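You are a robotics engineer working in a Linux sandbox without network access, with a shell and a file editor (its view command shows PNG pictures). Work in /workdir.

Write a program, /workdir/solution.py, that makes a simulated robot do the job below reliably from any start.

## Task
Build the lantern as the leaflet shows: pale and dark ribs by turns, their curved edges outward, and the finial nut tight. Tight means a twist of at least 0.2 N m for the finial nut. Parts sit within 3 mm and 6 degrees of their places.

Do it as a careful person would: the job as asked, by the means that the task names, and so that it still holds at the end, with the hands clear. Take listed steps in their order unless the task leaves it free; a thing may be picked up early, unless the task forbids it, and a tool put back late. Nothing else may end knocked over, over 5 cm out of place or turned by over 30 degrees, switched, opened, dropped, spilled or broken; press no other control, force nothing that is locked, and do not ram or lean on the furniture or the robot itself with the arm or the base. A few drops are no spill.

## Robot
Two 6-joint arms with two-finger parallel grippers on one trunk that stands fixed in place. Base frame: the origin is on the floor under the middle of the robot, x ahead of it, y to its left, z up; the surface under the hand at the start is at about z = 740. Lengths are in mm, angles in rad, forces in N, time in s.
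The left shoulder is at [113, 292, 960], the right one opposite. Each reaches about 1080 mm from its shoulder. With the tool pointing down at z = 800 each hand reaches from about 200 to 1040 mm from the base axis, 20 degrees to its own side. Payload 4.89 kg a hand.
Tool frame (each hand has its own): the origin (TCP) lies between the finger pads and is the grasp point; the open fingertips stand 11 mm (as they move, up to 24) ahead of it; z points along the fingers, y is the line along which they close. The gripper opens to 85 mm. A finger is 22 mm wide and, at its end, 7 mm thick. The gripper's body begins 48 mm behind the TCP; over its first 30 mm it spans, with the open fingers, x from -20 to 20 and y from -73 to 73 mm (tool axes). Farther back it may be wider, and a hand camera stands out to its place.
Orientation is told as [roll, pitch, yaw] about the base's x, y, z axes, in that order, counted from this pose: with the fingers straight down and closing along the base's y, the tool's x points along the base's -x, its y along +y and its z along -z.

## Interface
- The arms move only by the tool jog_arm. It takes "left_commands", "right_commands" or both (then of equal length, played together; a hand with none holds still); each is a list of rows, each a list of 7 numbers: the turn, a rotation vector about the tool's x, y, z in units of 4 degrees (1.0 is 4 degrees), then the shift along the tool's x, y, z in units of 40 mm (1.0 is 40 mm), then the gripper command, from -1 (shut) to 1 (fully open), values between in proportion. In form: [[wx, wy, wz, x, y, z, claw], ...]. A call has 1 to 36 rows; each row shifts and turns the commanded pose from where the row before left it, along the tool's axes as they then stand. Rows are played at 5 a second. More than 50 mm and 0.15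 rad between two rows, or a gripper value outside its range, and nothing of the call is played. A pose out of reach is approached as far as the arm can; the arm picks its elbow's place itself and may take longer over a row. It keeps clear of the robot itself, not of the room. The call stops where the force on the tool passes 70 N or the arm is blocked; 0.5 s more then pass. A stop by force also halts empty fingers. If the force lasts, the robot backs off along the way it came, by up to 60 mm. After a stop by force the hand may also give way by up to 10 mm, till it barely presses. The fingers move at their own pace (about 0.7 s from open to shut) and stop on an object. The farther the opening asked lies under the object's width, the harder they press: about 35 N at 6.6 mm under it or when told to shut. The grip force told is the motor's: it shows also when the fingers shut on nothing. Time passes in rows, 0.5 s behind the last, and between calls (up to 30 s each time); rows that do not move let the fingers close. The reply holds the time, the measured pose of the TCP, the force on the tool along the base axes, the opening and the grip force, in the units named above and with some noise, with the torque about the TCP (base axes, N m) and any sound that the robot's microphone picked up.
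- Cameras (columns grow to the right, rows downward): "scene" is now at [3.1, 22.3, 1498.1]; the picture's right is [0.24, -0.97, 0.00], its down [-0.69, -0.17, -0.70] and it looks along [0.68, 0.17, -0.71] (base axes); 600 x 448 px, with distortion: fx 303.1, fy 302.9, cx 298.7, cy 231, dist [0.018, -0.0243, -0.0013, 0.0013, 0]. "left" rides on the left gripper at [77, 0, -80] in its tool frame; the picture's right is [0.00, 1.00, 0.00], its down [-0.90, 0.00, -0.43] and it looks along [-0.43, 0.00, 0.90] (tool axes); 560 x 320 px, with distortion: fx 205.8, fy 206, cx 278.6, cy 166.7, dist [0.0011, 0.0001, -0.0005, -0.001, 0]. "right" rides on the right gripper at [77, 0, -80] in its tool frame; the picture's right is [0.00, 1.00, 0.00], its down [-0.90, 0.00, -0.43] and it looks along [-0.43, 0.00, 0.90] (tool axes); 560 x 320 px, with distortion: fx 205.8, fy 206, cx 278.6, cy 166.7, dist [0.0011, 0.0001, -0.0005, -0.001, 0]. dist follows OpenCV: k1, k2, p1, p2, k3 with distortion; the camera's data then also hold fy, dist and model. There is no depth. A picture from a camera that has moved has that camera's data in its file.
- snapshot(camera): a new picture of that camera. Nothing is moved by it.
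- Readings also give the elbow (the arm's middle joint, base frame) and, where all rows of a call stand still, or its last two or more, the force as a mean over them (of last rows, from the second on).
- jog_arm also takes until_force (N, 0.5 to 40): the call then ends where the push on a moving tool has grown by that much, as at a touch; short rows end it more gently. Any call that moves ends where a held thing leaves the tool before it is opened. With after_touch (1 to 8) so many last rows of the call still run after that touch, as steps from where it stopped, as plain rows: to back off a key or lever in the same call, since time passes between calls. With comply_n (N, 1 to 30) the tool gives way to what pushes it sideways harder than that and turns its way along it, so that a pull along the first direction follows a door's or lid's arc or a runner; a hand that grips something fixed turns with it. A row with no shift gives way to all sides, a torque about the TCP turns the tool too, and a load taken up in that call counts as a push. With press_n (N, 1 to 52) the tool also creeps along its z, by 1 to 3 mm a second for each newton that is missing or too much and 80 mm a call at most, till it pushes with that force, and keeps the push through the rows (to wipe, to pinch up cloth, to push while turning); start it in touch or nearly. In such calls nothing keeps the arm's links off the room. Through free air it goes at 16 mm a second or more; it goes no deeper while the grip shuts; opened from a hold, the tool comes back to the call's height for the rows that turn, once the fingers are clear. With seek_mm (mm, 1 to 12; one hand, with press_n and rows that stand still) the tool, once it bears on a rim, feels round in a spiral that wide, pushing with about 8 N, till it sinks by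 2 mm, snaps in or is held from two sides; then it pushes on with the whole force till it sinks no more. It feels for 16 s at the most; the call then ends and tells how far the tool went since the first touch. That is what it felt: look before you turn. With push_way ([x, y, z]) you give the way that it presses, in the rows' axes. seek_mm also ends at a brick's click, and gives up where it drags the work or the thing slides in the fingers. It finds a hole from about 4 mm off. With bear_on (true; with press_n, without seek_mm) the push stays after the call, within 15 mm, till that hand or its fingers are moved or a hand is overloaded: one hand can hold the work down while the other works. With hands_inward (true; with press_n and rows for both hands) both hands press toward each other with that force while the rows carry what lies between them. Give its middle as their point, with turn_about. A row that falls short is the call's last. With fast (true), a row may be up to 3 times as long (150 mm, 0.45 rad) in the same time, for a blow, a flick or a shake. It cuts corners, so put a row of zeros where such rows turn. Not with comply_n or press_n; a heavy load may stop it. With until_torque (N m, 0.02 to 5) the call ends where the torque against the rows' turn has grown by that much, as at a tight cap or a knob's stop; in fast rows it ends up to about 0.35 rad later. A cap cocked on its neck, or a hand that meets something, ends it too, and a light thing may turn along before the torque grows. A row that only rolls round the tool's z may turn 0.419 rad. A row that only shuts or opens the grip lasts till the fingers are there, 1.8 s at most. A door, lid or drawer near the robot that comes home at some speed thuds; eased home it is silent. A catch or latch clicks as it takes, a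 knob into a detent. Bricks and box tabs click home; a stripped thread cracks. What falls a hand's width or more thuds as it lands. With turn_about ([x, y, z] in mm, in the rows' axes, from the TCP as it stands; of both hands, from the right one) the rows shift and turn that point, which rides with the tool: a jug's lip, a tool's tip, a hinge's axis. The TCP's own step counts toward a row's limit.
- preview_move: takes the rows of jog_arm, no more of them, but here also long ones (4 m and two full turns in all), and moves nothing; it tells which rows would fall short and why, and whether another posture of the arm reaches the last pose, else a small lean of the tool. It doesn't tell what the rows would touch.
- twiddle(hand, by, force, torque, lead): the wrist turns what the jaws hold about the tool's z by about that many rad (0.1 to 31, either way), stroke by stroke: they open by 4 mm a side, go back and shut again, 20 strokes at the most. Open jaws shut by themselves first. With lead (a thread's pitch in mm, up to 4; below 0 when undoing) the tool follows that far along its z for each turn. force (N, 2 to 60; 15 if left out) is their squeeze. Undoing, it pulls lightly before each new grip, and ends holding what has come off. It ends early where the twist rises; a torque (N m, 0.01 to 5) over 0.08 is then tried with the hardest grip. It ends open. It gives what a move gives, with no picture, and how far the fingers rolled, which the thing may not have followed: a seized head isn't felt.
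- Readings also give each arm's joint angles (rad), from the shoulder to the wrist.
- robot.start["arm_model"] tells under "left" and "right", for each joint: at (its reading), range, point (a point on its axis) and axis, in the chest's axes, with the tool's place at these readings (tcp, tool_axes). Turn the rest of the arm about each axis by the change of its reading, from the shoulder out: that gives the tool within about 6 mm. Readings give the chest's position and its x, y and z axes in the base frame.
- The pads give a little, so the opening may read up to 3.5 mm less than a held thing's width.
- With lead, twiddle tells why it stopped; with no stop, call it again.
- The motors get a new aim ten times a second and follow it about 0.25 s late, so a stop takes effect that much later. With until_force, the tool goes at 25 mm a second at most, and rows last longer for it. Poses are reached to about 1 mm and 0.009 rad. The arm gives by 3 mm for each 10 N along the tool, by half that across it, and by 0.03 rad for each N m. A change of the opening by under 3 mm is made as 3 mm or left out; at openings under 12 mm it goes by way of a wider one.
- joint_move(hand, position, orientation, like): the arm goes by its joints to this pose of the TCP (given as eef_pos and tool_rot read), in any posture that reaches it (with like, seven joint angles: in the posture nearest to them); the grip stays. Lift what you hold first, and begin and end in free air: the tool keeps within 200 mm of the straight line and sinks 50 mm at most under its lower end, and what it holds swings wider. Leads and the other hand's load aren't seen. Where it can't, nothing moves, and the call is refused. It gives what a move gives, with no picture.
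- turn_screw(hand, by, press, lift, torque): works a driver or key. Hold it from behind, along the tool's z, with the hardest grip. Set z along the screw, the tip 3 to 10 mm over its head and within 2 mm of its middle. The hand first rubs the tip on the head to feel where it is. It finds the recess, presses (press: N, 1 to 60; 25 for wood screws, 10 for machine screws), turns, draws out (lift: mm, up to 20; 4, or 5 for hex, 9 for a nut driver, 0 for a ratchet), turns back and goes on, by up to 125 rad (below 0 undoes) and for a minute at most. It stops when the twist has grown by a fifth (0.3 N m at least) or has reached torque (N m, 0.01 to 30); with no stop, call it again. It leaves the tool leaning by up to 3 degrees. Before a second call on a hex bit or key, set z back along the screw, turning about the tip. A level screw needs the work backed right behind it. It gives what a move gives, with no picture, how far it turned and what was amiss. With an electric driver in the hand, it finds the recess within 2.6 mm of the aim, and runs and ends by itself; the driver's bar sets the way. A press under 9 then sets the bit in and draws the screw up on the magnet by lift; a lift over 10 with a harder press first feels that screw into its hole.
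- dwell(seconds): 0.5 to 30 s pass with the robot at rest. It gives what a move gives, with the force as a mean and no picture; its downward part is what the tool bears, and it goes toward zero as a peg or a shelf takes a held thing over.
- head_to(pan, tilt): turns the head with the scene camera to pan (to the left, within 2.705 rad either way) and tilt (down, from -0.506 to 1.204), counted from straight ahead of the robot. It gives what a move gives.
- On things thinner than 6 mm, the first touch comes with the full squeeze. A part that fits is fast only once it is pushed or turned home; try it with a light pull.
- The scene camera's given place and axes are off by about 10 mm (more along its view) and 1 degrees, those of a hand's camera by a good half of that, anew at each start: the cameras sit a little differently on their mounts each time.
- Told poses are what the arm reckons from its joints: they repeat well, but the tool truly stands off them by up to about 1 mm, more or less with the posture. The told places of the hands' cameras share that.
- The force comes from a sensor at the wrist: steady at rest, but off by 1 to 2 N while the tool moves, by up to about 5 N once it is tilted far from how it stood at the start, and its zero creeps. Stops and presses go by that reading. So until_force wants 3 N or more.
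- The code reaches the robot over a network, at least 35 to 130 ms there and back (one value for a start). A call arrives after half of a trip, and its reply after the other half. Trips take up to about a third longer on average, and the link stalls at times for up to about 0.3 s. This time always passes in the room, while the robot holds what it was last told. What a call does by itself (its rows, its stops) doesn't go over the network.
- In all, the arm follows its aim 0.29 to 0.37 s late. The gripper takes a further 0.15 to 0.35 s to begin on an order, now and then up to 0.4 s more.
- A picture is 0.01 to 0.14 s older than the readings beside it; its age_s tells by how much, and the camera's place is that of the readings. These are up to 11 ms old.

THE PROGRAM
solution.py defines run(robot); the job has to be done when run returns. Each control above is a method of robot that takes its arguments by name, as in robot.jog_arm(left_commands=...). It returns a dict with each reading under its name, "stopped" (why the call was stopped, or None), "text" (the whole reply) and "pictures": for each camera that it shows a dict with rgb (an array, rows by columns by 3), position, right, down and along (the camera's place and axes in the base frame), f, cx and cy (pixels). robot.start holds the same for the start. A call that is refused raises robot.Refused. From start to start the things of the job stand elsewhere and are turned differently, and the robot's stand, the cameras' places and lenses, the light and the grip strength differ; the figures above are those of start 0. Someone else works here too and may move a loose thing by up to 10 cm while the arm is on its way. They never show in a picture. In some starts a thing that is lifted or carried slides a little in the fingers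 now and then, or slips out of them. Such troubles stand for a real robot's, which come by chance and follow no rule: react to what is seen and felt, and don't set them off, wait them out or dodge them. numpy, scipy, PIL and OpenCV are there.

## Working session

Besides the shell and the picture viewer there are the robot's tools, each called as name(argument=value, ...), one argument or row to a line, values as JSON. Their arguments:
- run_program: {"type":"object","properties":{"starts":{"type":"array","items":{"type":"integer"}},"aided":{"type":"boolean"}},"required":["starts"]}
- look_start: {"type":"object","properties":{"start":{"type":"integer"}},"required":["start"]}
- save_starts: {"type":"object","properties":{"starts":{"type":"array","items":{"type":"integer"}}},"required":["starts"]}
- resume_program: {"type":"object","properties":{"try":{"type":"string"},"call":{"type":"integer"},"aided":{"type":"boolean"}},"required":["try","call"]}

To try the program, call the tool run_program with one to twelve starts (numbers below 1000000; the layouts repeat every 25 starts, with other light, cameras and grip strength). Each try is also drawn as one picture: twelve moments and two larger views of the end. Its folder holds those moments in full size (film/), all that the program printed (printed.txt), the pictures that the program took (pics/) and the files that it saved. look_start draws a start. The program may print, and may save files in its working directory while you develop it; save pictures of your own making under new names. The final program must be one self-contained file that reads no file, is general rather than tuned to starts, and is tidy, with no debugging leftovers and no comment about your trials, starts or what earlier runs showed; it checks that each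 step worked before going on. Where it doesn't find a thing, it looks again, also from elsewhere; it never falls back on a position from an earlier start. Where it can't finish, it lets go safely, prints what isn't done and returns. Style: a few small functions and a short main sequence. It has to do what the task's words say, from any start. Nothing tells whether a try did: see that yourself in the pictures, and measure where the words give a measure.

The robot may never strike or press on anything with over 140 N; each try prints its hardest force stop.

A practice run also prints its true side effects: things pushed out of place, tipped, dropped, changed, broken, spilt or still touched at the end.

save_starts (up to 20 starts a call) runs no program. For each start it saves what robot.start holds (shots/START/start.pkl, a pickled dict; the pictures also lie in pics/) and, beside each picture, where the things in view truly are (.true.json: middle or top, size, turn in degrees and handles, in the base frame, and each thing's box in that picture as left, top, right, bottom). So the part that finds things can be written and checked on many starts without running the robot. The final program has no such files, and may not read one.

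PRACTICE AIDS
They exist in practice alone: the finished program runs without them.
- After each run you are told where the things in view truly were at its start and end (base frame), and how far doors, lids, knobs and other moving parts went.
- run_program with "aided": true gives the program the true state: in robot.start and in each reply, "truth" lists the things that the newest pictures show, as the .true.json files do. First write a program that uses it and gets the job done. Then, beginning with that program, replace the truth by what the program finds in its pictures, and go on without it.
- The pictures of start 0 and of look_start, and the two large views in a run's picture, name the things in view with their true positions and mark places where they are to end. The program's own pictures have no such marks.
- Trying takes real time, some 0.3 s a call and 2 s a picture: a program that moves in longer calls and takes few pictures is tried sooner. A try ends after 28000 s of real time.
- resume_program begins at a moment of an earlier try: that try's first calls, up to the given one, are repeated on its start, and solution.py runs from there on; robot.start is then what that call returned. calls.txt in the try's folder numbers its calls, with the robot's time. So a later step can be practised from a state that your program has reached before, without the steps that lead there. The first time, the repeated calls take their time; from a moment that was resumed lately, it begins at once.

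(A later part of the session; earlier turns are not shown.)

```bash
cd /workdir; cat src/c_bench.py
```

```text
# ---------------------------------------------------------------- what is where

class Part:
    """A part, where it was last seen or put, whether that place is sure, and where the fingertips have tried for it."""

    def __init__(self, kind, T, sure=False):
        self.kind, self.pose, self.sure = kind, T, sure
        self.tight, self.mounted, self.upset, self.tried = kind != "nut", False, False, []

    @property
    def middle(self):
        return apply(self.pose, middle_of(self.kind))


class Bench:
    """The kit's board (x along it, y away from the robot, z = 0 on its top) and all that is on and around it."""

    GRID = np.moveaxis(np.mgrid[-500:521:10, -100:471:10, -BOARD_HEIGHT:271:10], 0, -1)

    def __init__(self, board):
        self.foot, self.parts, self.right_hand = up(board, FOOT_HEIGHT), [], []
        self.to_grid, self.to_clutter = inv(board), np.full(self.GRID.shape[:3], 999.0)
        self.place(board)

    def place(self, board):
        self.board = board
        self.flats = [box(board, (-900, -900, -200), (900, 900, -BOARD_HEIGHT)),
                      box(board, (-342, -107, -BOARD_HEIGHT), (342, 177, 0))]
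        self.rim = [box(board, (u, n, -BOARD_HEIGHT), (u + 85, n, 1)) for u in range(-340, 340, 85) for n in (-105, 175)]
        self.fittings = [box(board, (u - 13, -65, 0), (u + 13, 125, 16)) for u in RACKS]
        self.fittings += [box(board @ pose(turn=Z * a * DEG), (66, -10, 0), (74, 10, 16)) for a in (45, 135, 225, 315)]

    def move_foot(self, foot):
        """Takes along what is mounted on the foot. A foot that has moved far has moved with the board."""
        change, self.foot = foot @ inv(self.foot), foot
        with_board = norm((foot - self.board)[:2, 3]) > 5
        for part in self.parts:
            if part.mounted or with_board and self.over_board(part.middle[None]).all():
                part.pose = change @ part.pose
        if with_board:
            self.place(pose((foot - self.board)[:3, 3] * [1, 1, 0]) @ self.board)

    def over_board(self, points):
        return distances(np.c_[points[:, :2], np.tile([self.board[2, 3] - 1, 0], (len(points), 1))], self.flats[1]) < 0

    def surfaces(self):
        return self.flats + [drum(self.foot, 66, -FOOT_HEIGHT, 0)]

    def things(self, but=None):
        parts = [solid for part in self.parts if part is not but for solid in solids_of(part.kind, part.pose)]
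        return [drum(self.foot, ROD_RADIUS, 0, ROD_TOP)] + self.fittings + parts + self.right_hand

    def off_clutter(self, points):
        cells = (apply(self.to_grid, points) - self.GRID[0, 0, 0]) / 10
        return ndimage.map_coordinates(self.to_clutter, cells.T, order=0, cval=999)

    def by_clutter(self, part):
        """Whether the part lies by the clutter, where the leaflet's drawings may pass for it."""
        return self.off_clutter(part.middle[None])[0] < 15

    def room(self, balls, things):
        """How far these balls are from these things and from the clutter."""
        return min(clearance(balls, things), (self.off_clutter(balls[:, :3]) - balls[:, 3]).min())

    def carve(self, views):
        """Maps the clutter on the table: columns in which no view sees through to bare wood."""
        wood = seen = False
        for view in views:
            view.ignore(self.things())
            patches = ndimage.label(ndimage.binary_erosion(view.coloured("wood")))[0]
            bare = (patches > 0) * (np.bincount(patches.ravel())[patches] > 3000) * view.free
            pixels = view.project(apply(self.board, self.GRID))
            wood, seen = wood | (lookup(bare, pixels) > 0), seen | view.shows(pixels[:, :, :1])
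        ground = np.c_[apply(self.board, self.GRID[:, :, 0].reshape(-1, 3)), np.full(seen.size, 20)]
        known = np.min([distances(ground, solid) for solid in self.flats[1:] + self.things()], 0) < 0
        filled = np.logical_and.accumulate(~wood & seen & ~known.reshape(seen.shape), 2)
        if filled.any():
            outside, inside = (ndimage.distance_transform_edt(cells, 10) for cells in (~filled, filled))
            self.to_clutter = outside - np.maximum(inside, 10)

    def trim_clutter(self, part):
        """The map errs on the safe side, so it gives way a little over a part that the fingers can't get at."""
        self.to_clutter += 20 * (norm((self.GRID - apply(self.to_grid, part.middle))[..., :2]) < 130)

    def screens(self, part):
        """The things that could hide the part. The crown's thin disc is left out, as the part may lie on it."""
        return [solid for solid in self.things(part) if solid[1][2] > DISC_HEIGHT / 2]

    def hide_others(self, part, views):
        """Has the views ignore what stands between them and the part, and the board's dark edge beside a fallen rib."""
        beside = self.rim * ("rib" in part.kind and bool(part.middle[2] < self.board[2, 3] + 2))
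        for view in views:
            way = unit((view.eye[:3, 3] - part.middle) * [1, 1, 0.3])
            view.ignore(beside + [solid for solid in self.screens(part) if (inv(solid[0])[:3, 3] - part.middle) @ way > 0])

    def spots(self, spread=1):
        """Points on the table, the board and the lantern."""
        points = apply(self.board, block(np.arange(-400 * spread, 401 * spread, 20), np.arange(-140, 341, 20), [-4])[:, :3])
        crowned = any(part.mounted for part in self.parts if part.kind == "crown")
        on_lantern = norm((points - self.foot[:3, 3])[:, :2]) < 66
        points[on_lantern, 2] = self.foot[2, 3] + crowned * (SEAT["crown"] + DISC_HEIGHT)
        return points

    def inland(self, point):
        """How far the point lies inside the line beyond which a falling part might leave the table."""
        return apply(inv(self.board), point)[..., 1] + 70

    def is_flat(self, point, radius):
        """Whether the table or the board, and nothing else, lies under a circle round this point."""
        on_board = self.over_board(point + radius * around(12))
        return on_board.all() == on_board.any() and point[2] < self.board[2, 3] + 5

    def free_spots(self, part):
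        """Places on the board where the part could be set down: roomy, near and off the table's edge first."""
        radius = 66 if "rib" in part.kind else SIZE[part.kind][0]
        points = apply(self.board, block(np.arange(-200, 201, 25), np.arange(-90 + radius, 161 - radius, 25), [0])[:, :3])
        balls = np.c_[points + Z * 15, np.full(len(points), radius)]
        room = np.min([distances(balls, solid) for solid in self.surfaces()[2:] + self.things(part)], 0)
        order = np.argsort(norm(points - SHOULDER) / 10 - np.minimum(room, 50) - np.minimum(self.inland(points), INLAND) / 5)
        return points[order[room[order] > 10]]

    def seats(self, part):
        """The poses that the part may take in the lantern."""
        turns = [self.foot @ pose(turn=Z * k * np.pi / 4) for k in range(8)]
        if "rib" in part.kind:
            return self.vacant(part, [T @ pose([SLOT_CIRCLE, 0, -RIB_TAB]) for T in turns[part.kind == "pale rib"::2]])
        seats = [up(T, SEAT[part.kind]) for T in turns]
        return seats + [flipped(part.kind, T) for T in seats if part.kind == "shade"]

    def open_slots(self, rib):
        in_foot = [self.foot @ pose(turn=Z * k * np.pi / 4) @ pose([SLOT_CIRCLE, 0, -RIB_TAB]) for k in range(8)]
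        return self.vacant(rib, in_foot + rack_places(self.board))

    def vacant(self, rib, slots):
        others = [other.middle for other in self.parts if other is not rib and "rib" in other.kind]
        return [T for T in slots if norm(others - apply(T, middle_of("rib"))).min() > 15]

    def support(self, part, T):
        """The gap between the part at this pose and what it could rest on; below zero if it would be inside."""
        if "rib" in part.kind and any(norm((T - slot)[:3, 3]) < 8 for slot in self.open_slots(part)):
            return 0
        return clearance(moved(T, part_balls(part.kind)), self.things(part)[1:] + self.surfaces())

    def seated(self, part):
        return part.tight and any(same_place(part.kind, part.pose, T, 4) for T in self.seats(part))

    def depth(self, kind, T):
        """How far a part at this pose is down in its slot or on the rod."""
        off_axis, height = norm((T - self.foot)[:2, 3]), apply(T, middle_of(kind))[2] - middle_of(kind)[2] - self.foot[2, 3]
        if "rib" in kind:
            return RIB_TAB * (off_axis < 66)
        return ROD_TOP - height if off_axis < SIZE[kind][0] else 0


def rack_places(board):
    return [board @ pose([u, n, 1], Z * np.pi * (u < 0)) for u in RACKS for n in RACK_SLOTS]


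def same_place(kind, A, B, within):
    """Whether two poses of a part differ by less than so many mm, and twice as many degrees."""
    D = inv(A) @ B
    turn = norm(turn_of(D)) if "rib" in kind else tilt_of(D[:3, 2])
    return norm(apply(D, middle_of(kind)) - middle_of(kind)) < within and turn < 2 * within * DEG


# ---------------------------------------------------------------- planning grips

# A grip's pose is the tool's in the part's frame. One that is taken askew becomes squared as the part is lifted.
Grip = namedtuple("Grip", "pose width cost squared", defaults=[None])
APPROACH, LIFT, HOVER, SLIDE, RELEASE, PUSH, INLAND = 60, 45, 26, 20, 14, 55, 90
LEANS, MOST_LEAN = np.arange(-50, 51, 5) * DEG, 56 * DEG
FINGERTIP_HEIGHTS = {"puck": (2, 6), "ring": (2, 5), "shade": (70,), "crown": (8, 11), "roof": (1.5, 3), "nut": (2, 6)}


def grips_at(floor, width, cost, leans=LEANS, corner=9):
    """Grips that close along the y of the frame floor, with the pads' lowest corner in its xy plane."""
    for lean in leans:
        x = corner * np.clip(lean / 0.45, -1, 1)
        tips = hand_pose(Z * (11 - abs(x)) * abs(np.sin(lean)), 0, lean)
        yield Grip(floor @ tips @ pose([-x, 0, -fingertip(width)]), width, cost)


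def on_tab(grip, shoulder):
    """The grip, shifted toward the rib's end until the pads are clear of the shoulder at this height."""
    edge, outward = block([-11], [-3, 0, 3], [shoulder]), Z * np.sign(shoulder - RIB_HEIGHT / 2)
    while clearance(edge, finger_solids(grip.pose, grip.width)) < 1.5:
        grip = grip._replace(pose=pose(outward) @ grip.pose)
    return grip


def rib_grips():
    """Grips on the faces, from an end or a long edge, and grips across the long edges or a tab."""
    floors = [(frame([x, 0, z], Z * way, X), RIB_THICKNESS, cost)
              for x, z, way, cost in ((0, 97, 1, 0), (9, 98, 1, 2), (11, 103, 1, 5), (0, 27, -1, 4))]
    for side in (1, -1):
        floors += [(frame([3.5 + side * inset, 0, z], X * side, Z), RIB_THICKNESS, cost)
                   for z in (25, 62, 85, 105) for inset, cost in ((-2, 8), (7, 14))]
        for z in (20, 30, 50, 65, 82, 97, 110):
            belly = 21 - 10 * ((z - 65) / 50) ** 2
            floors.append((frame([(belly - 14) / 2, -1.5 * side, z], Y * side, Z), belly + 14, 8 + abs(z - 70) / 5))
        floors += [(frame([0, -1.5 * side, z], Y * side, Z), TAB_WIDTH, 22) for z in (RIB_TAB, RIB_SHOULDER)]
    for floor, width, cost in floors:
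        for turn in (0, np.pi):
            for grip in grips_at(floor @ pose(turn=Z * turn), width, cost, corner=9 * (width > RIB_THICKNESS)):
                yield on_tab(grip, floor[2, 3]) if width == TAB_WIDTH else grip


def round_grips(kind):
    width = 2 * (BOSS_RADIUS if kind == "crown" else SIZE[kind][0])
    heights = FINGERTIP_HEIGHTS[kind]
    for turn in np.arange(24) * 15 * DEG:
        spin = pose(turn=Z * turn)
        for cost, height in enumerate(heights):
            yield from grips_at(up(spin, height), width, 5 * cost, corner=4 if kind == "nut" else 9)
        if kind != "crown":
            yield from grips_at(flipped(kind, spin) @ pose(Z * heights[0]), width, 0, LEANS[::1 if kind == "shade" else 2])
            for along in (Z, -Z):
                yield from grips_at(spin @ frame(middle_of(kind) - 8 * X, X, along), width, 5, [0])


def on_rim(way, side, slant, overlap):
    """A grip on the faces of the crown's disc, from its flat side at this slant, with one finger close past the rim."""
    z, lower = Z * np.sin(slant) - way * np.cos(slant), way * np.sin(slant) + Z * np.cos(slant)
    edge = way * SIZE["crown"][0] + Z * DISC_HEIGHT - lower * (10.5 if slant else DISC_HEIGHT / 2)
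    return Grip(frame(edge + z * (overlap - fingertip(DISC_HEIGHT)), z, np.cross(way, Z * side)), DISC_HEIGHT, slant / DEG)


@lru_cache(None)
def grips_of(kind):
    on_rims = [on_rim(way, side, slant * DEG, overlap)._replace(squared=on_rim(way, side, 0, overlap))
               for way in around(24) for side in (1, -1) for slant, overlap in ((12, 16), (24, 13), (35, 9))]
    return list(rib_grips() if "rib" in kind else round_grips(kind)) + on_rims * (kind == "crown")


@lru_cache(None)
def holds_of(kind):
    """Grips for the right hand, which is level while it holds the part upright."""
    if "rib" in kind:
        return [Grip(frame([3.5 - side * 11, 0, z], X * side, -Z), RIB_THICKNESS, z / 5) for side in (1, -1) for z in (22, 55)]
    radius, height = SIZE[kind]
    if kind == "shade":
        return [Grip(frame(Z * (49 - end * 35) - way * 8, way, -Z * end), 2 * radius, 0) for way in around(8) for end in (1, -1)]
    if kind == "crown":
        return [on_rim(way, side, 0, 18) for way in around(24) for side in (1, -1)]
    return [Grip(frame(middle_of(kind) - way * 17, way, np.cross(way, Z * side)), height, 0)
            for way in around(24) for side in (1, -1)]


def pads_at(T, width):
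    return apply(T, [[0, side * width / 2, fingertip(width)] for side in (-1, 1)])


def repeats(T, width, tried):
    """How often the fingertips have already been where this pose and width would put them."""
    return sum(min(norm(pads - pads_at(T, width)[::order]).max() for order in (1, -1)) < 7 for pads in tried)


def release_gap(grip):
    return min(grip.width + RELEASE, WIDE_OPEN)


def strain(T):
    """What speaks against a tool pose: leaning, and a last joint near its limit."""
    return tilt_of(-T[:3, 2]) / (4 * DEG) + twist_of(T) ** 2


def in_reach(T, rise):
    return tilt_of(-T[:3, 2]) < MOST_LEAN and all(map(reachable, (T, back(T, APPROACH), up(T, rise))))


def room_for(bench, things, T, width, opening, rise):
    """The room that the hand has at T, coming open along its fingers and leaving shut upward, or the other way round."""
    balls = np.vstack([hand_balls([back(T, d) for d in (0, 15, 35, APPROACH)], opening),
                       hand_balls([up(T, h) for h in np.linspace(0, rise, 2 + int(rise / 35))], width)])
    return bench.room(balls, things) if clearance(balls, bench.surfaces()) > -0.3 else -1


def rise_for(bench, kind, T):
    return max(LIFT, bench.depth(kind, T) + HOVER)


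def picks(bench, part, at, grips):
    """Those of the grips that can take the part from this pose, with the opening to come with, the best first."""
    found, things, rise = [], bench.things(part), rise_for(bench, part.kind, at)
    for cost, _, grip in sorted((grip.cost + strain(at @ grip.pose), i, grip) for i, grip in enumerate(grips)):
        while found and found[0][0] <= cost:
            yield found.pop(0)[1:]
        T = at @ grip.pose
        for spare, extra in ((20, 0), (9, 10)) if in_reach(T, rise) else ():
            opening = min(grip.width + spare, WIDE_OPEN)
            room = room_for(bench, things, T, grip.width, opening, rise)
            if room > 1.5 and clearance(hand_balls([T], opening), solids_of(part.kind, at)) > -0.5:
                found.append((cost + extra + max(0, 14 - room), grip, opening))
                found.sort(key=lambda entry: entry[0])
                break
    yield from (entry[1:] for entry in found)


def best_place(bench, part, grip, targets):
    """Of these places for the part, one where the hand can put it with this grip, or None."""
    things = bench.things(part)
    effort = lambda target: strain(target @ grip.pose) + norm(target[:2, 3] - part.pose[:2, 3]) / 20
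    for target in sorted(targets, key=effort):
        T, rise = target @ grip.pose, bench.depth(part.kind, target) + HOVER
        if in_reach(T, rise) and room_for(bench, things, T, grip.width, release_gap(grip), rise) > 2.5:
            return target
    return None


def plan_carry(bench, part, at, grips, targets):
    """The best grip and opening that get the part from this pose to one of the targets, and that target."""
    rod, ways_up = bench.things()[:1], {tuple(T[2, :3].round(2)): T for T in targets}.values()
    suits = lambda T: tilt_of(-T[:3, 2]) < MOST_LEAN and clearance(moved(T, BODY_BALLS), rod) > 5.5
    for grip, opening in picks(bench, part, at, [grip for grip in grips if any(suits(T @ grip.pose) for T in ways_up)]):
        target = best_place(bench, part, grip, targets)
        if target is not None:
            return grip, opening, target
    return None


def plan_seating(bench, part, at, grips):
    if part.kind == "nut":  # It has to be turned about its axis, and only a flat surface vouches for that.
        square = tilt_of(at[:3, 2]) < DEG and bench.is_flat(at[:3, 3], 16)
        grips = [grip for grip in grips if square and tilt_of(-grip.pose[:3, 2]) < DEG]
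    return plan_carry(bench, part, at, grips, bench.seats(part))


def plan_regrip(bench, part, grips):
    """A plan that stands the part on the board, at a spot from which it can be seated. The nut may go on its side first."""
    for spot in bench.free_spots(part)[:8] if "rib" not in part.kind else ():
        if plan_seating(bench, part, pose(spot), grips_of(part.kind)):
            upright = [pose(spot - bench.foot[:3, 3] - Z * SEAT[part.kind]) @ T for T in bench.seats(part)]
            plan = plan_carry(bench, part, part.pose, grips, upright)
            if plan or part.kind != "nut":
                return plan
            lying = [T for T in pose(spot) @ lies("nut", [90]) if plan_carry(bench, part, T, grips_of("nut"), upright)]
            return plan_carry(bench, part, part.pose, grips, [T @ pose(turn=Z * k * np.pi / 4) for T in lying for k in range(8)])
    return None


def vise_poses(bench):
    """The right hand level over the board, at each roll that its wrist allows."""
    point = apply(bench.board, [140, 30, 260])
    level = frame(point, (point - SHOULDER * [1, -1, 1]) * [1, 1, 0], -Z)
    return [level @ pose(turn=Z * roll * DEG) for roll in range(-135, 136, 15)]


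def plan_meeting(bench, kind, grip):
    """The grip and pose in which the right hand can take over a part that the left one holds like this."""
    meetings = [(hold, R, R @ inv(hold.pose) @ grip.pose) for R in vise_poses(bench) for hold in holds_of(kind)]
    for hold, R, T in sorted(meetings, key=lambda meeting: meeting[0].cost + strain(meeting[2]))[:60]:
        other = hand_solids(R, release_gap(hold)) + hand_solids(back(R, 40), release_gap(hold))
        if in_reach(T, 0) and clearance(hand_balls([T, back(T, 30)], release_gap(grip)), other) > 2:
            return hold, R
    return None


def plan_handover(bench, part, grips):
    for grip, opening in picks(bench, part, part.pose, grips):
        if meeting := plan_meeting(bench, part.kind, grip.squared or grip):
            return grip, opening, *meeting
    return None


def pushing_poses(part, point, way):
    """Poses in which the shut fingers stand just behind this point of the part, the handiest first."""
    solids, fingers = solids_of(part.kind, part.pose), finger_balls(0)
    leans = [(0, 0)] + [(yaw, lean) for yaw in range(0, 360, 30) for lean in (20, 35, 50)]
    poses = [hand_pose(point, yaw * DEG, lean * DEG) @ pose(-Z * fingertip(0), Z * spin * DEG)
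             for yaw, lean in leans for spin in (0, 90, 180, 270)]
    for T in sorted(poses, key=strain):
        T = up(T, point[2] - 0.5 - moved(T, fingers)[:, 2].min())
        for behind in (pose(-way * distance) @ T for distance in range(10, 90, 3)):
            if clearance(moved(behind, fingers), solids) > 3:
                yield behind
                break


def plan_push(bench, part):
    """The start and end of a push that gets a part which can't be gripped more into the open."""
    things, balls = bench.things(part), moved(part.pose, part_balls(part.kind))
    points = apply(part.pose, [Z * 5, RIB_HOLE, Z * (RIB_HEIGHT - 5)] if "rib" in part.kind else [middle_of(part.kind)])
    room = lambda balls: bench.room(balls, things + bench.flats[1:] * int(part.middle[2] < bench.board[2, 3]))
    pushes = []
    for point in points:
        near = balls[norm(balls[:, :3] - point) < (45 if "rib" in part.kind else np.inf)]
        for way in around(16):
            rooms = [room(moved(pose(way * length), near)) for length in (0, 10, 25, PUSH)]
            inland = bench.inland(part.middle + (PUSH - norm(point - part.middle) / 2) * way)
            if inland > -62 and min(rooms) > min(0, rooms[0]) - 3:
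                pushes.append((rooms[-1] + room(moved(pose(PUSH * way + Z * 70), near)) / 2 + min(0, inland) / 3, point, way))
    for _, point, way in sorted(pushes, key=lambda push: -push[0]):
        for T in pushing_poses(part, point, way):
            stages = [pose(way * length) @ T for length in (0, PUSH / 2, PUSH)]
            if not repeats(T, 0, part.tried) and all(in_reach(S, LIFT) and room_for(bench, things, S, 0, 0, LIFT) > 1.5 for S in stages):
                return T, stages[-1]
    raise Trouble("there is no way to grip it")


# ---------------------------------------------------------------- planning paths and views

def lifted(T, height):
    """The pose raised to this height, and drawn in as far as the arm needs."""
    T = up(T, max(0, height - T[2, 3]))
    while spare_reach(T) < 10:
        T = pose(5 * unit((SHOULDER - T[:3, 3]) * [1, 1, 0])) @ T
    return T


def level_ways(bench, A, B, height, radii):
    """Ways from A to B at this height: straight, or by a corner at one of these distances from the rod."""
    a, b = lifted(A, height), lifted(B, height)
    yield [a, b, B]
    steps = between(a, b, 40, 0.12)
    corners = [np.r_[bench.foot[:2, 3] + radius * way[:2], height] for radius in radii for way in around(12)]
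    length = lambda corner: norm(corner - a[:3, 3]) + norm(corner - b[:3, 3]) - 3 * min(0, bench.inland(corner))
    for corner in sorted(corners, key=length)[:14]:
        yield from ([a, pose(corner - T[:3, 3]) @ T, b, B] for T in (b, steps[len(steps) // 2]))


def detours(bench, A, B, part):
    """Ways from A to B: straight, round the lantern, ever higher, or first aside. A part keeps off the table's edge."""
    yield [B]
    low, radii = max(A[2, 3], B[2, 3]), (90, 125, 170)
    if part and (short := INLAND - bench.inland(part.middle)) > 30:
        for inward in (pose(bench.board[:3, :3] @ [u, short, z]) @ A for z in (10, 60, 140) for u in (0, 60, -60)):
            yield from ([inward] + way for way in level_ways(bench, inward, B, low + 25, radii * ("rib" in part.kind)))
    for rise in (0, 25, 50, 85, 125, 175, 230):
        yield from level_ways(bench, A, B, low + rise, radii * (rise < 30))
    for aside in (pose(way * distance) @ A for distance in (60, 130) for way in around(8)):
        yield from ([aside, lifted(aside, height), lifted(B, height), B] for height in (low, low + 85))


def clear_path(bench, A, B, gap, part=None, load=()):
    """The first of the detours that keeps the hand and its load well clear of everything."""
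    things = bench.things(part) + bench.surfaces()
    room = lambda T: bench.room(hand_balls([T], gap, load), things)
    near_a, near_b = room(A) - 2, room(B) - 2
    for margin in (14, 6, 2):
        need = lambda T: min(margin, near_a + 0.1 * norm((T - A)[:3, 3]), near_b + 0.1 * norm((T - B)[:3, 3]))
        for path in detours(bench, A, B, part):
            poses = [T for ends in zip([A] + path, path) for T in between(*ends, 12, 0.08)]
            if all(reachable(T, 2) and room(T) > need(T) for first in range(5) for T in poses[first::5]):
                return path
    raise Trouble("there is no clear way for the hand")


def viewpoint(target, yaw, slant, distance):
    """The tool pose from which the camera has the target in the part of its picture that the fingers leave free."""
    camera = target - distance * hand_pose(target, yaw, slant)[:3, 2]
    return hand_pose(camera, yaw, slant - 12 * DEG) @ pose(-CAMERA)


def hidden_share(points, eye, things):
    rays = points[:, None] + unit(eye - points)[:, None] * np.c_[12:200:6]
    balls = np.c_[rays.reshape(-1, 3), np.full(rays.size // 3, 3)]
    return (np.reshape([distances(balls, solid) for solid in things], (-1, *rays.shape[:2])) < 0).any((0, 2)).mean()


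def close_viewpoint(bench, part, now, taken):
    """A free pose with a clear sight of the part, from another side than the camera's places so far, or None."""
    options, things, points = [], bench.things(part)[1:], apply(part.pose, inner_points(part.kind))
    for yaw in np.arange(24) * 15 * DEG:
        for slant, distance in ((25, 250), (40, 260), (50, 300), (62, 260), (12, 300), (30, 330)):
            T = viewpoint(part.middle, yaw, slant * DEG, distance)
            way = unit(apply(T, CAMERA) - part.middle)
            if reachable(T):
                alike = max([way @ unit(eye - part.middle) - 0.75 for eye in taken] + [0])
                hidden = hidden_share(points, apply(T, CAMERA), things)
                facing = abs(way @ part.pose[:3, 1]) * ("rib" in part.kind)
                options.append((abs(twist_of(T) - twist_of(now)) + 25 * alike + distance / 50 + 12 * hidden - 6 * facing, T))
    for _, T in sorted(options, key=lambda option: option[0]):
        if bench.room(hand_balls([T], WIDE_OPEN, [finger_balls(0)]), bench.things() + bench.surfaces()) > 25:
            return T
    return None
```

```bash
cd /workdir; cat src/a_geom.py src/d_hand.py
```

```text
"""Builds the lantern of the leaflet with the left hand.

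Lengths are in mm and angles in rad. A pose is a 4x4 matrix. A part's own frame has its origin
in the middle of its underside and z along its axis; a rib's x points to its curved edge.
"""
from collections import namedtuple
from contextlib import suppress
from functools import lru_cache

import cv2
import numpy as np
from scipy import ndimage, sparse
from scipy.spatial.transform import Rotation

X, Y, Z = np.eye(3)
DEG = np.pi / 180

# The kit: radius and height of the round parts, and the height of their seats over the foot's top.
SIZE = {"puck": (25.5, 17), "ring": (21, 12), "shade": (29.5, 98),
        "crown": (66, 20), "roof": (29, 22), "nut": (13.5, 24)}
SEAT = {"puck": 0, "ring": 17, "shade": 0, "crown": 100, "roof": 120, "nut": 142}
FOOT_HEIGHT, BOARD_HEIGHT = 26, 10
ROD_RADIUS, ROD_TOP = 3.5, 154
BOSS_RADIUS, DISC_HEIGHT = 14, 6
SLOT_CIRCLE = 50
RACKS, RACK_SLOTS = (-255, 255), (-45, 5, 55, 105)
RIB_HEIGHT, RIB_TAB, RIB_SHOULDER, RIB_THICKNESS, TAB_WIDTH = 124, 15, 115, 6, 16
RIB_HOLE, HOLE_PITCH = np.array([3.0, 0, 65]), 13
THREAD_DEPTH, THREAD_PITCH = 7, 1.25
THREAD_CALLS = 2  # So many calls of twiddle only run the nut down.
LEAST_TWIST, AIMED_TWIST = 0.23, 0.3
STEPS = ["puck", "ring", "shade"] + 4 * ["pale rib"] + 4 * ["dark rib"] + ["crown", "roof", "nut"]

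# The left arm: its upright axis at shoulder height, its links and its wrist.
SHOULDER = np.array([60.0, 420.0, 960.0])
UPPER_ARM, FOREARM, WRIST, WRIST_OFFSET, TOOL_LENGTH = 425, 392, 100, 134, 242
TWIST_LIMIT, FOLDED, TRUNK = 2.9, 600, 200
CAMERA = np.array([77.0, 0, -80])
WIDE_OPEN = 85


class Trouble(Exception):
    """A step didn't work."""


# ---------------------------------------------------------------- poses

def norm(v):
    return np.linalg.norm(v, axis=-1)


def unit(v):
    return np.asarray(v, float) / norm(v)[..., None]


def pose(shift=(0, 0, 0), turn=(0, 0, 0)):
    T = np.eye(4)
    T[:3, :3], T[:3, 3] = Rotation.from_rotvec(np.array(turn, float)).as_matrix(), shift
    return T


def frame(origin, z, x):
    """The pose with this z axis whose x axis comes nearest to x."""
    y = unit(np.cross(z, x))
    T = pose(origin)
    T[:3, :3] = np.c_[np.cross(y, unit(z)), y, unit(z)]
    return T


def inv(T):
    return np.linalg.inv(T)


def apply(T, points):
    return np.asarray(points, float) @ T[:3, :3].T + T[:3, 3]


def turn_of(T):
    return Rotation.from_matrix(T[:3, :3]).as_rotvec()


def tilt_of(direction):
    return np.arccos(np.clip(direction[2], -1, 1))


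def up(T, height):
    return pose(Z * height) @ T


def back(T, distance):
    return T @ pose(-Z * distance)


def heading(angle):
    return np.array([np.cos(angle), np.sin(angle), 0.0])


def around(count, shift=0.0):
    angles = (np.arange(count) + shift) * 2 * np.pi / count
    return np.c_[np.cos(angles), np.sin(angles), np.zeros(count)]


def hand_pose(point, yaw, lean=0.0):
    """The tool at a point, fingers down, then swung toward yaw by lean; its camera lies behind."""
    return pose(point, Z * yaw) @ pose(turn=Y * (np.pi - lean))


# ---------------------------------------------------------------- the arm's shape and reach

def wrist_axes(point, z):
    """The wrist's middle, the normal of the arm's plane and the axis of the fifth joint."""
    middle = point - TOOL_LENGTH * z
    x, y, _ = middle - SHOULDER
    side = heading(np.arctan2(y, x) + np.arcsin(min(1, WRIST_OFFSET / np.hypot(x, y))) + np.pi / 2)
    return middle, side, unit(np.cross(z, side))


def twist_of(T):
    """The angle of the last joint at this pose."""
    fifth = wrist_axes(T[:3, 3], T[:3, 2])[2]
    return np.arctan2(-fifth @ T[:3, 1], -fifth @ T[:3, 0])


def with_twist(point, z, twist):
    return frame(point, z, -wrist_axes(point, z)[2]) @ pose(turn=-Z * twist)


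def spare_reach(T):
    """How much farther the arm could stretch at this pose."""
    middle, side, fifth = wrist_axes(T[:3, 3], T[:3, 2])
    return UPPER_ARM + FOREARM - norm(middle - WRIST * fifth + WRIST_OFFSET * side - SHOULDER)


def reachable(T, margin=5):
    x, y, _ = apply(T, -Z * TOOL_LENGTH)
    off_trunk = x + min(y, 0) > TRUNK + margin
    return off_trunk and margin < spare_reach(T) < FOLDED - margin and abs(twist_of(T)) < TWIST_LIMIT - margin / 100


def beads(start, end, radius, count):
    """Balls (x, y, z, radius) along a line."""
    return np.c_[np.linspace(start, end, count), np.full(count, radius)]


def block(xs, ys, zs, radius=0.0):
    grid = np.stack(np.meshgrid(xs, ys, zs), -1).reshape(-1, 3)
    return np.c_[grid, np.full(len(grid), radius)]


def arm_balls(T):
    middle, side, fifth = wrist_axes(T[:3, 3], T[:3, 2])
    knee = middle - WRIST * fifth
    end = knee + WRIST_OFFSET * side
    span = min(norm(end - SHOULDER), UPPER_ARM + FOREARM)
    along = unit(end - SHOULDER)
    part = (span ** 2 + UPPER_ARM ** 2 - FOREARM ** 2) / (2 * span)
    elbow = SHOULDER + part * along + np.sqrt(max(0, UPPER_ARM ** 2 - part ** 2)) * np.cross(along, side)
    return np.vstack([beads(middle, knee - 22 * fifth, 43, 7), beads(knee, end, 43, 7),
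                      beads(end - 40 * side, end + 35 * side, 60, 4), beads(end, elbow, 60, 12)])


def fingertip(gap):
    """How far the fingertips stand ahead of the TCP at this opening."""
    return np.sqrt(57.15 ** 2 - (gap / 2 - 5.4) ** 2) - 32.7


def finger_balls(gap):
    tip, y = fingertip(gap), gap / 2
    one = np.vstack([block([-10, -3, 3, 10], [y + 1, y + 6], tip - np.array([1, 7, 14, 22]), 1),
                     block([-4, 4], [y + 6], tip - np.array([12, 20, 28, 36]), 7),
                     block([-8, 0, 8], [y + 6, y + 15, y + 24], [tip - 47], 8),
                     beads([0, y + 24, tip - 50], [0, 62, -72 - gap / 4], 8, 7)])
    return np.vstack([one, one * [1, -1, 1, 1]])


BODY_BALLS = np.vstack([block([-10, 0, 10], [-24, -12, 0, 12, 24], [-58], 10),
                        block([-8, 8], [-32, -16, 0, 16, 32], [-74, -90], 12),
                        beads([0, 0, -125], [0, 0, -260], 40, 10),
                        block([-50, -40], [-11, 0, 11], [-91, -104, -118], 8),
                        beads([38, 0, -122], [72, 0, -110], 9, 4), beads([84, -5, -100], [84, 5, -100], 20, 2)])


def part_balls(kind):
    """A carried part as balls in its own frame."""
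    if "rib" in kind:
        return block([-10, 4, 17], [0], np.linspace(4, RIB_HEIGHT - 4, 14), 4)
    radius, height = SIZE[kind]
    rim, top = (radius - 3) * around(int(radius)), DISC_HEIGHT if kind == "crown" else height
    return np.vstack([np.c_[rim + Z * z, np.full(len(rim), 3)] for z in np.linspace(3, top - 3, 2 + top // 15)])


def moved(T, balls):
    return np.c_[apply(T, balls[:, :3]), balls[:, 3]]


def hand_balls(poses, gap, load=()):
    """The hand, what it carries and the arm at each of these poses."""
    balls = np.vstack([BODY_BALLS, finger_balls(gap), *load])
    return np.vstack([part for T in poses for part in (moved(T, balls), arm_balls(T))])


def between(A, B, step, angle):
    """Tool poses from A (left out) to B, such that the last joint keeps within its range."""
    a, b = twist_of(A), twist_of(B)
    swing = norm(A[:3, 2] - B[:3, 2])
    turn = max(norm(turn_of(inv(A) @ B)), abs(b - a)) + swing / 4
    count = int(max(norm(B[:3, 3] - A[:3, 3]) / step, turn / angle)) + 1
    return [with_twist(A[:3, 3] * (1 - s) + B[:3, 3] * s, unit(A[:3, 2] * (1 - s) + B[:3, 2] * s), a + (b - a) * s)
            for s in np.arange(1, count + 1) / count]


# ---------------------------------------------------------------- things to keep clear of

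def box(T, low, high):
    """A solid: the way into its own frame, its half sizes, and whether it is round."""
    return inv(T @ pose(np.add(low, high) / 2)), np.subtract(high, low) / 2, False


def drum(T, radius, low, high):
    return box(T, (-radius, -radius, low), (radius, radius, high))[:2] + (True,)


def corners_of(solid, margin):
    to_solid, half, is_round = solid
    rim = around(16) if is_round else around(4, 0.5) * np.sqrt(2)
    return apply(inv(to_solid), np.vstack([rim + Z, rim - Z]) * (half + margin))


def solids_of(kind, T):
    if "rib" in kind:
        return [box(T, (-14, -3, RIB_TAB), (21, 3, RIB_SHOULDER)), box(T, (-8, -3, 0), (8, 3, RIB_HEIGHT))]
    radius, height = SIZE[kind]
    if kind in ("crown", "roof"):
        return [drum(T, radius, 0, DISC_HEIGHT + (kind == "roof") * 5), drum(T, BOSS_RADIUS, 0, height)]
    return [drum(T, radius, 0, height)]


def finger_solids(T, gap):
    tip, y = fingertip(gap), gap / 2
    return [box(T @ pose(turn=Z * turn), low, high) for turn in (0, np.pi)
            for low, high in (((-11, y, tip - 38), (11, y + 8, tip)), ((-13, y + 1, -75), (13, y + 32, tip - 37)))]


def hand_solids(T, gap):
    return finger_solids(T, gap) + [box(T, (-20, -62, -100), (20, 62, -48)), drum(T, 42, -290, -85),
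                                    box(T, (-58, -25, -130), (104, 25, -80))]


def distances(balls, solid):
    to_solid, half, is_round = solid
    x, y, z = np.abs(apply(to_solid, balls[:, :3])).T
    out = np.array([np.hypot(x, y) - half[0], z - half[2]] if is_round else [x - half[0], y - half[1], z - half[2]])
    return np.sqrt(np.square(np.maximum(out, 0)).sum(0)) + np.minimum(out.max(0), 0) - balls[:, 3]


def clearance(balls, solids):
    """The least distance between these balls and these solids."""
    return min(distances(balls, solid).min() for solid in solids)


# ---------------------------------------------------------------- the hands

class Hand:
    """One arm, with the part that it holds and its grip on it. The right arm mirrors the left."""

    def __init__(self, robot, side):
        self.robot, self.side = robot, side
        self.mirror = np.diag([1.0, 1 if side == "left" else -1, 1, 1])
        self.mount = np.eye(4)
        self.part = self.grip = None
        self.read(robot.start)
        self.aim, self.opening = self.tool, WIDE_OPEN

    def read(self, reply):
        reading = lambda name: reply[f"{self.side}_{name}"]
        turn = Rotation.from_euler("xyz", reading("tool_rot")).as_rotvec()
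        self.tool = pose(reading("eef_pos"), turn) @ pose(turn=Y * np.pi)
        self.gap, self.squeeze, self.stop = reading("finger_gap"), reading("finger_force"), reply.get("stopped") or ""

    def call(self, control, **arguments):
        try:
            reply = getattr(self.robot, control)(**arguments)
        except self.robot.Refused as refusal:
            self.aim = self.tool
            raise Trouble(f"{control} was refused: {refusal}")
        self.read(reply)
        if self.stop or control == "twiddle" or "out of reach" in reply["text"]:
            self.aim = self.tool
        if self.part:
            self.part.pose = self.tool @ inv(self.grip.pose)
            if "left the tool" in self.stop or self.gap < self.grip.width - 3.5:
                self.part = None
                raise Trouble("it slipped out of the fingers")

    def mirrored(self, T):
        return self.mirror @ T @ self.mirror

    def play(self, poses, **options):
        """Runs through poses that lie close together. Tells whether nothing stopped it."""
        for first in range(0, len(poses), 36):
            rows = []
            for T in poses[first:first + 36]:
                step, self.aim = inv(self.aim) @ T, T
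                rows.append(np.r_[turn_of(step) / (4 * DEG), step[:3, 3] / 40, 2 * self.opening / WIDE_OPEN - 1].tolist())
            self.call("jog_arm", **{f"{self.side}_commands": rows}, **options)
            if self.stop:
                return False
        return True

    def line(self, A, B, step):
        """Poses from A to B that lie close enough together for the rows of a call."""
        for share in (1, 0.7, 0.4):
            poses = [self.mirrored(T) for T in between(self.mirrored(A), self.mirrored(B), share * step, share * 0.12)]
            if all(norm(turn_of(inv(P) @ Q)) < 0.148 for P, Q in zip([A] + poses, poses)):
                break
        return poses

    def go(self, *path, step=40):
        """Moves through free air, resting a moment at each corner."""
        goal = path[-1]
        miss = lambda: max(norm((self.tool - goal)[:3, 3]), 100 * norm(turn_of(inv(goal) @ self.tool)))
        free = self.play([T for A, B in zip((self.aim,) + path, path) for T in self.line(A, B, step) + [B]])
        if free and miss() > 2.3:
            free = self.play(self.line(self.aim, goal, step) + [goal] * 2)
        if free and 2.3 < miss() < 20:
            self.aim = self.tool
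            free = self.feel(goal, 15)
        if not free or miss() > 5:
            self.aim = self.tool
            raise Trouble(f"the {self.side} hand was held up")

    def feel(self, T, force, step=4):
        """Moves slowly toward T until it touches something. Tells whether it got there freely."""
        return self.play(self.line(self.aim, T, step), until_force=force)

    def settle(self, T, point):
        """Corrects the aim until this point of the tool's frame is, seen from above, where T puts it."""
        for _ in range(4):
            error = (apply(T, point) - apply(self.tool, point)) * [1, 1, 0]
            if not 0.6 < norm(error) < 3:
                break
            self.play([pose(0.8 * error) @ self.aim])

    def seek(self):
        """Feels round for a hole under the held part and pushes it in."""
        self.play([self.aim] * 3, press_n=8, seek_mm=4, push_way=(-self.tool[2, :3]).tolist())
        self.aim = self.tool

    def open(self, gap):
        self.part, self.opening = None, gap
        self.play([self.aim])

    def shut_on(self, part, grip):
        """Grips the part. The pads centre it between them; the rest of the hand's error stays in the grip."""
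        error = inv(part.pose @ grip.pose) @ self.tool
        self.grip, self.opening, part.sure = grip, 0, False
        self.play([self.aim])
        for _ in range(3):
            if self.squeeze < 10:
                self.play([self.aim] * 2)
        if abs(self.gap - grip.width) > 3.5:
            raise Trouble("the fingers didn't shut on it")
        self.part = part
        self.grip = Grip(grip.pose @ pose(error[:3, 3] * [1, 0, 1], turn_of(error) * Y), self.gap, 0)

    def let_go(self):
        """Opens the fingers and draws the hand back along them."""
        self.open(self.opening or min(self.gap + RELEASE, WIDE_OPEN))
        self.feel(back(self.aim, APPROACH), 15, 15)

    def look(self):
        return View(self.robot.snapshot(camera=self.side)["pictures"][self.side], self.tool, self.gap, self.mount)


def travel(hand, bench, T):
    """Takes the left hand to T, clear of everything even if its load slides down or its fingers shut."""
    load = [finger_balls(gap) for gap in (0, 30, 55) if gap < hand.gap]
    if hand.part:
        balls = moved(inv(hand.grip.pose), part_balls(hand.part.kind))
        load = [balls, moved(pose(-SLIDE * T[2, :3]), balls)]
    hand.go(*clear_path(bench, hand.aim, T, hand.gap, hand.part, load))
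```

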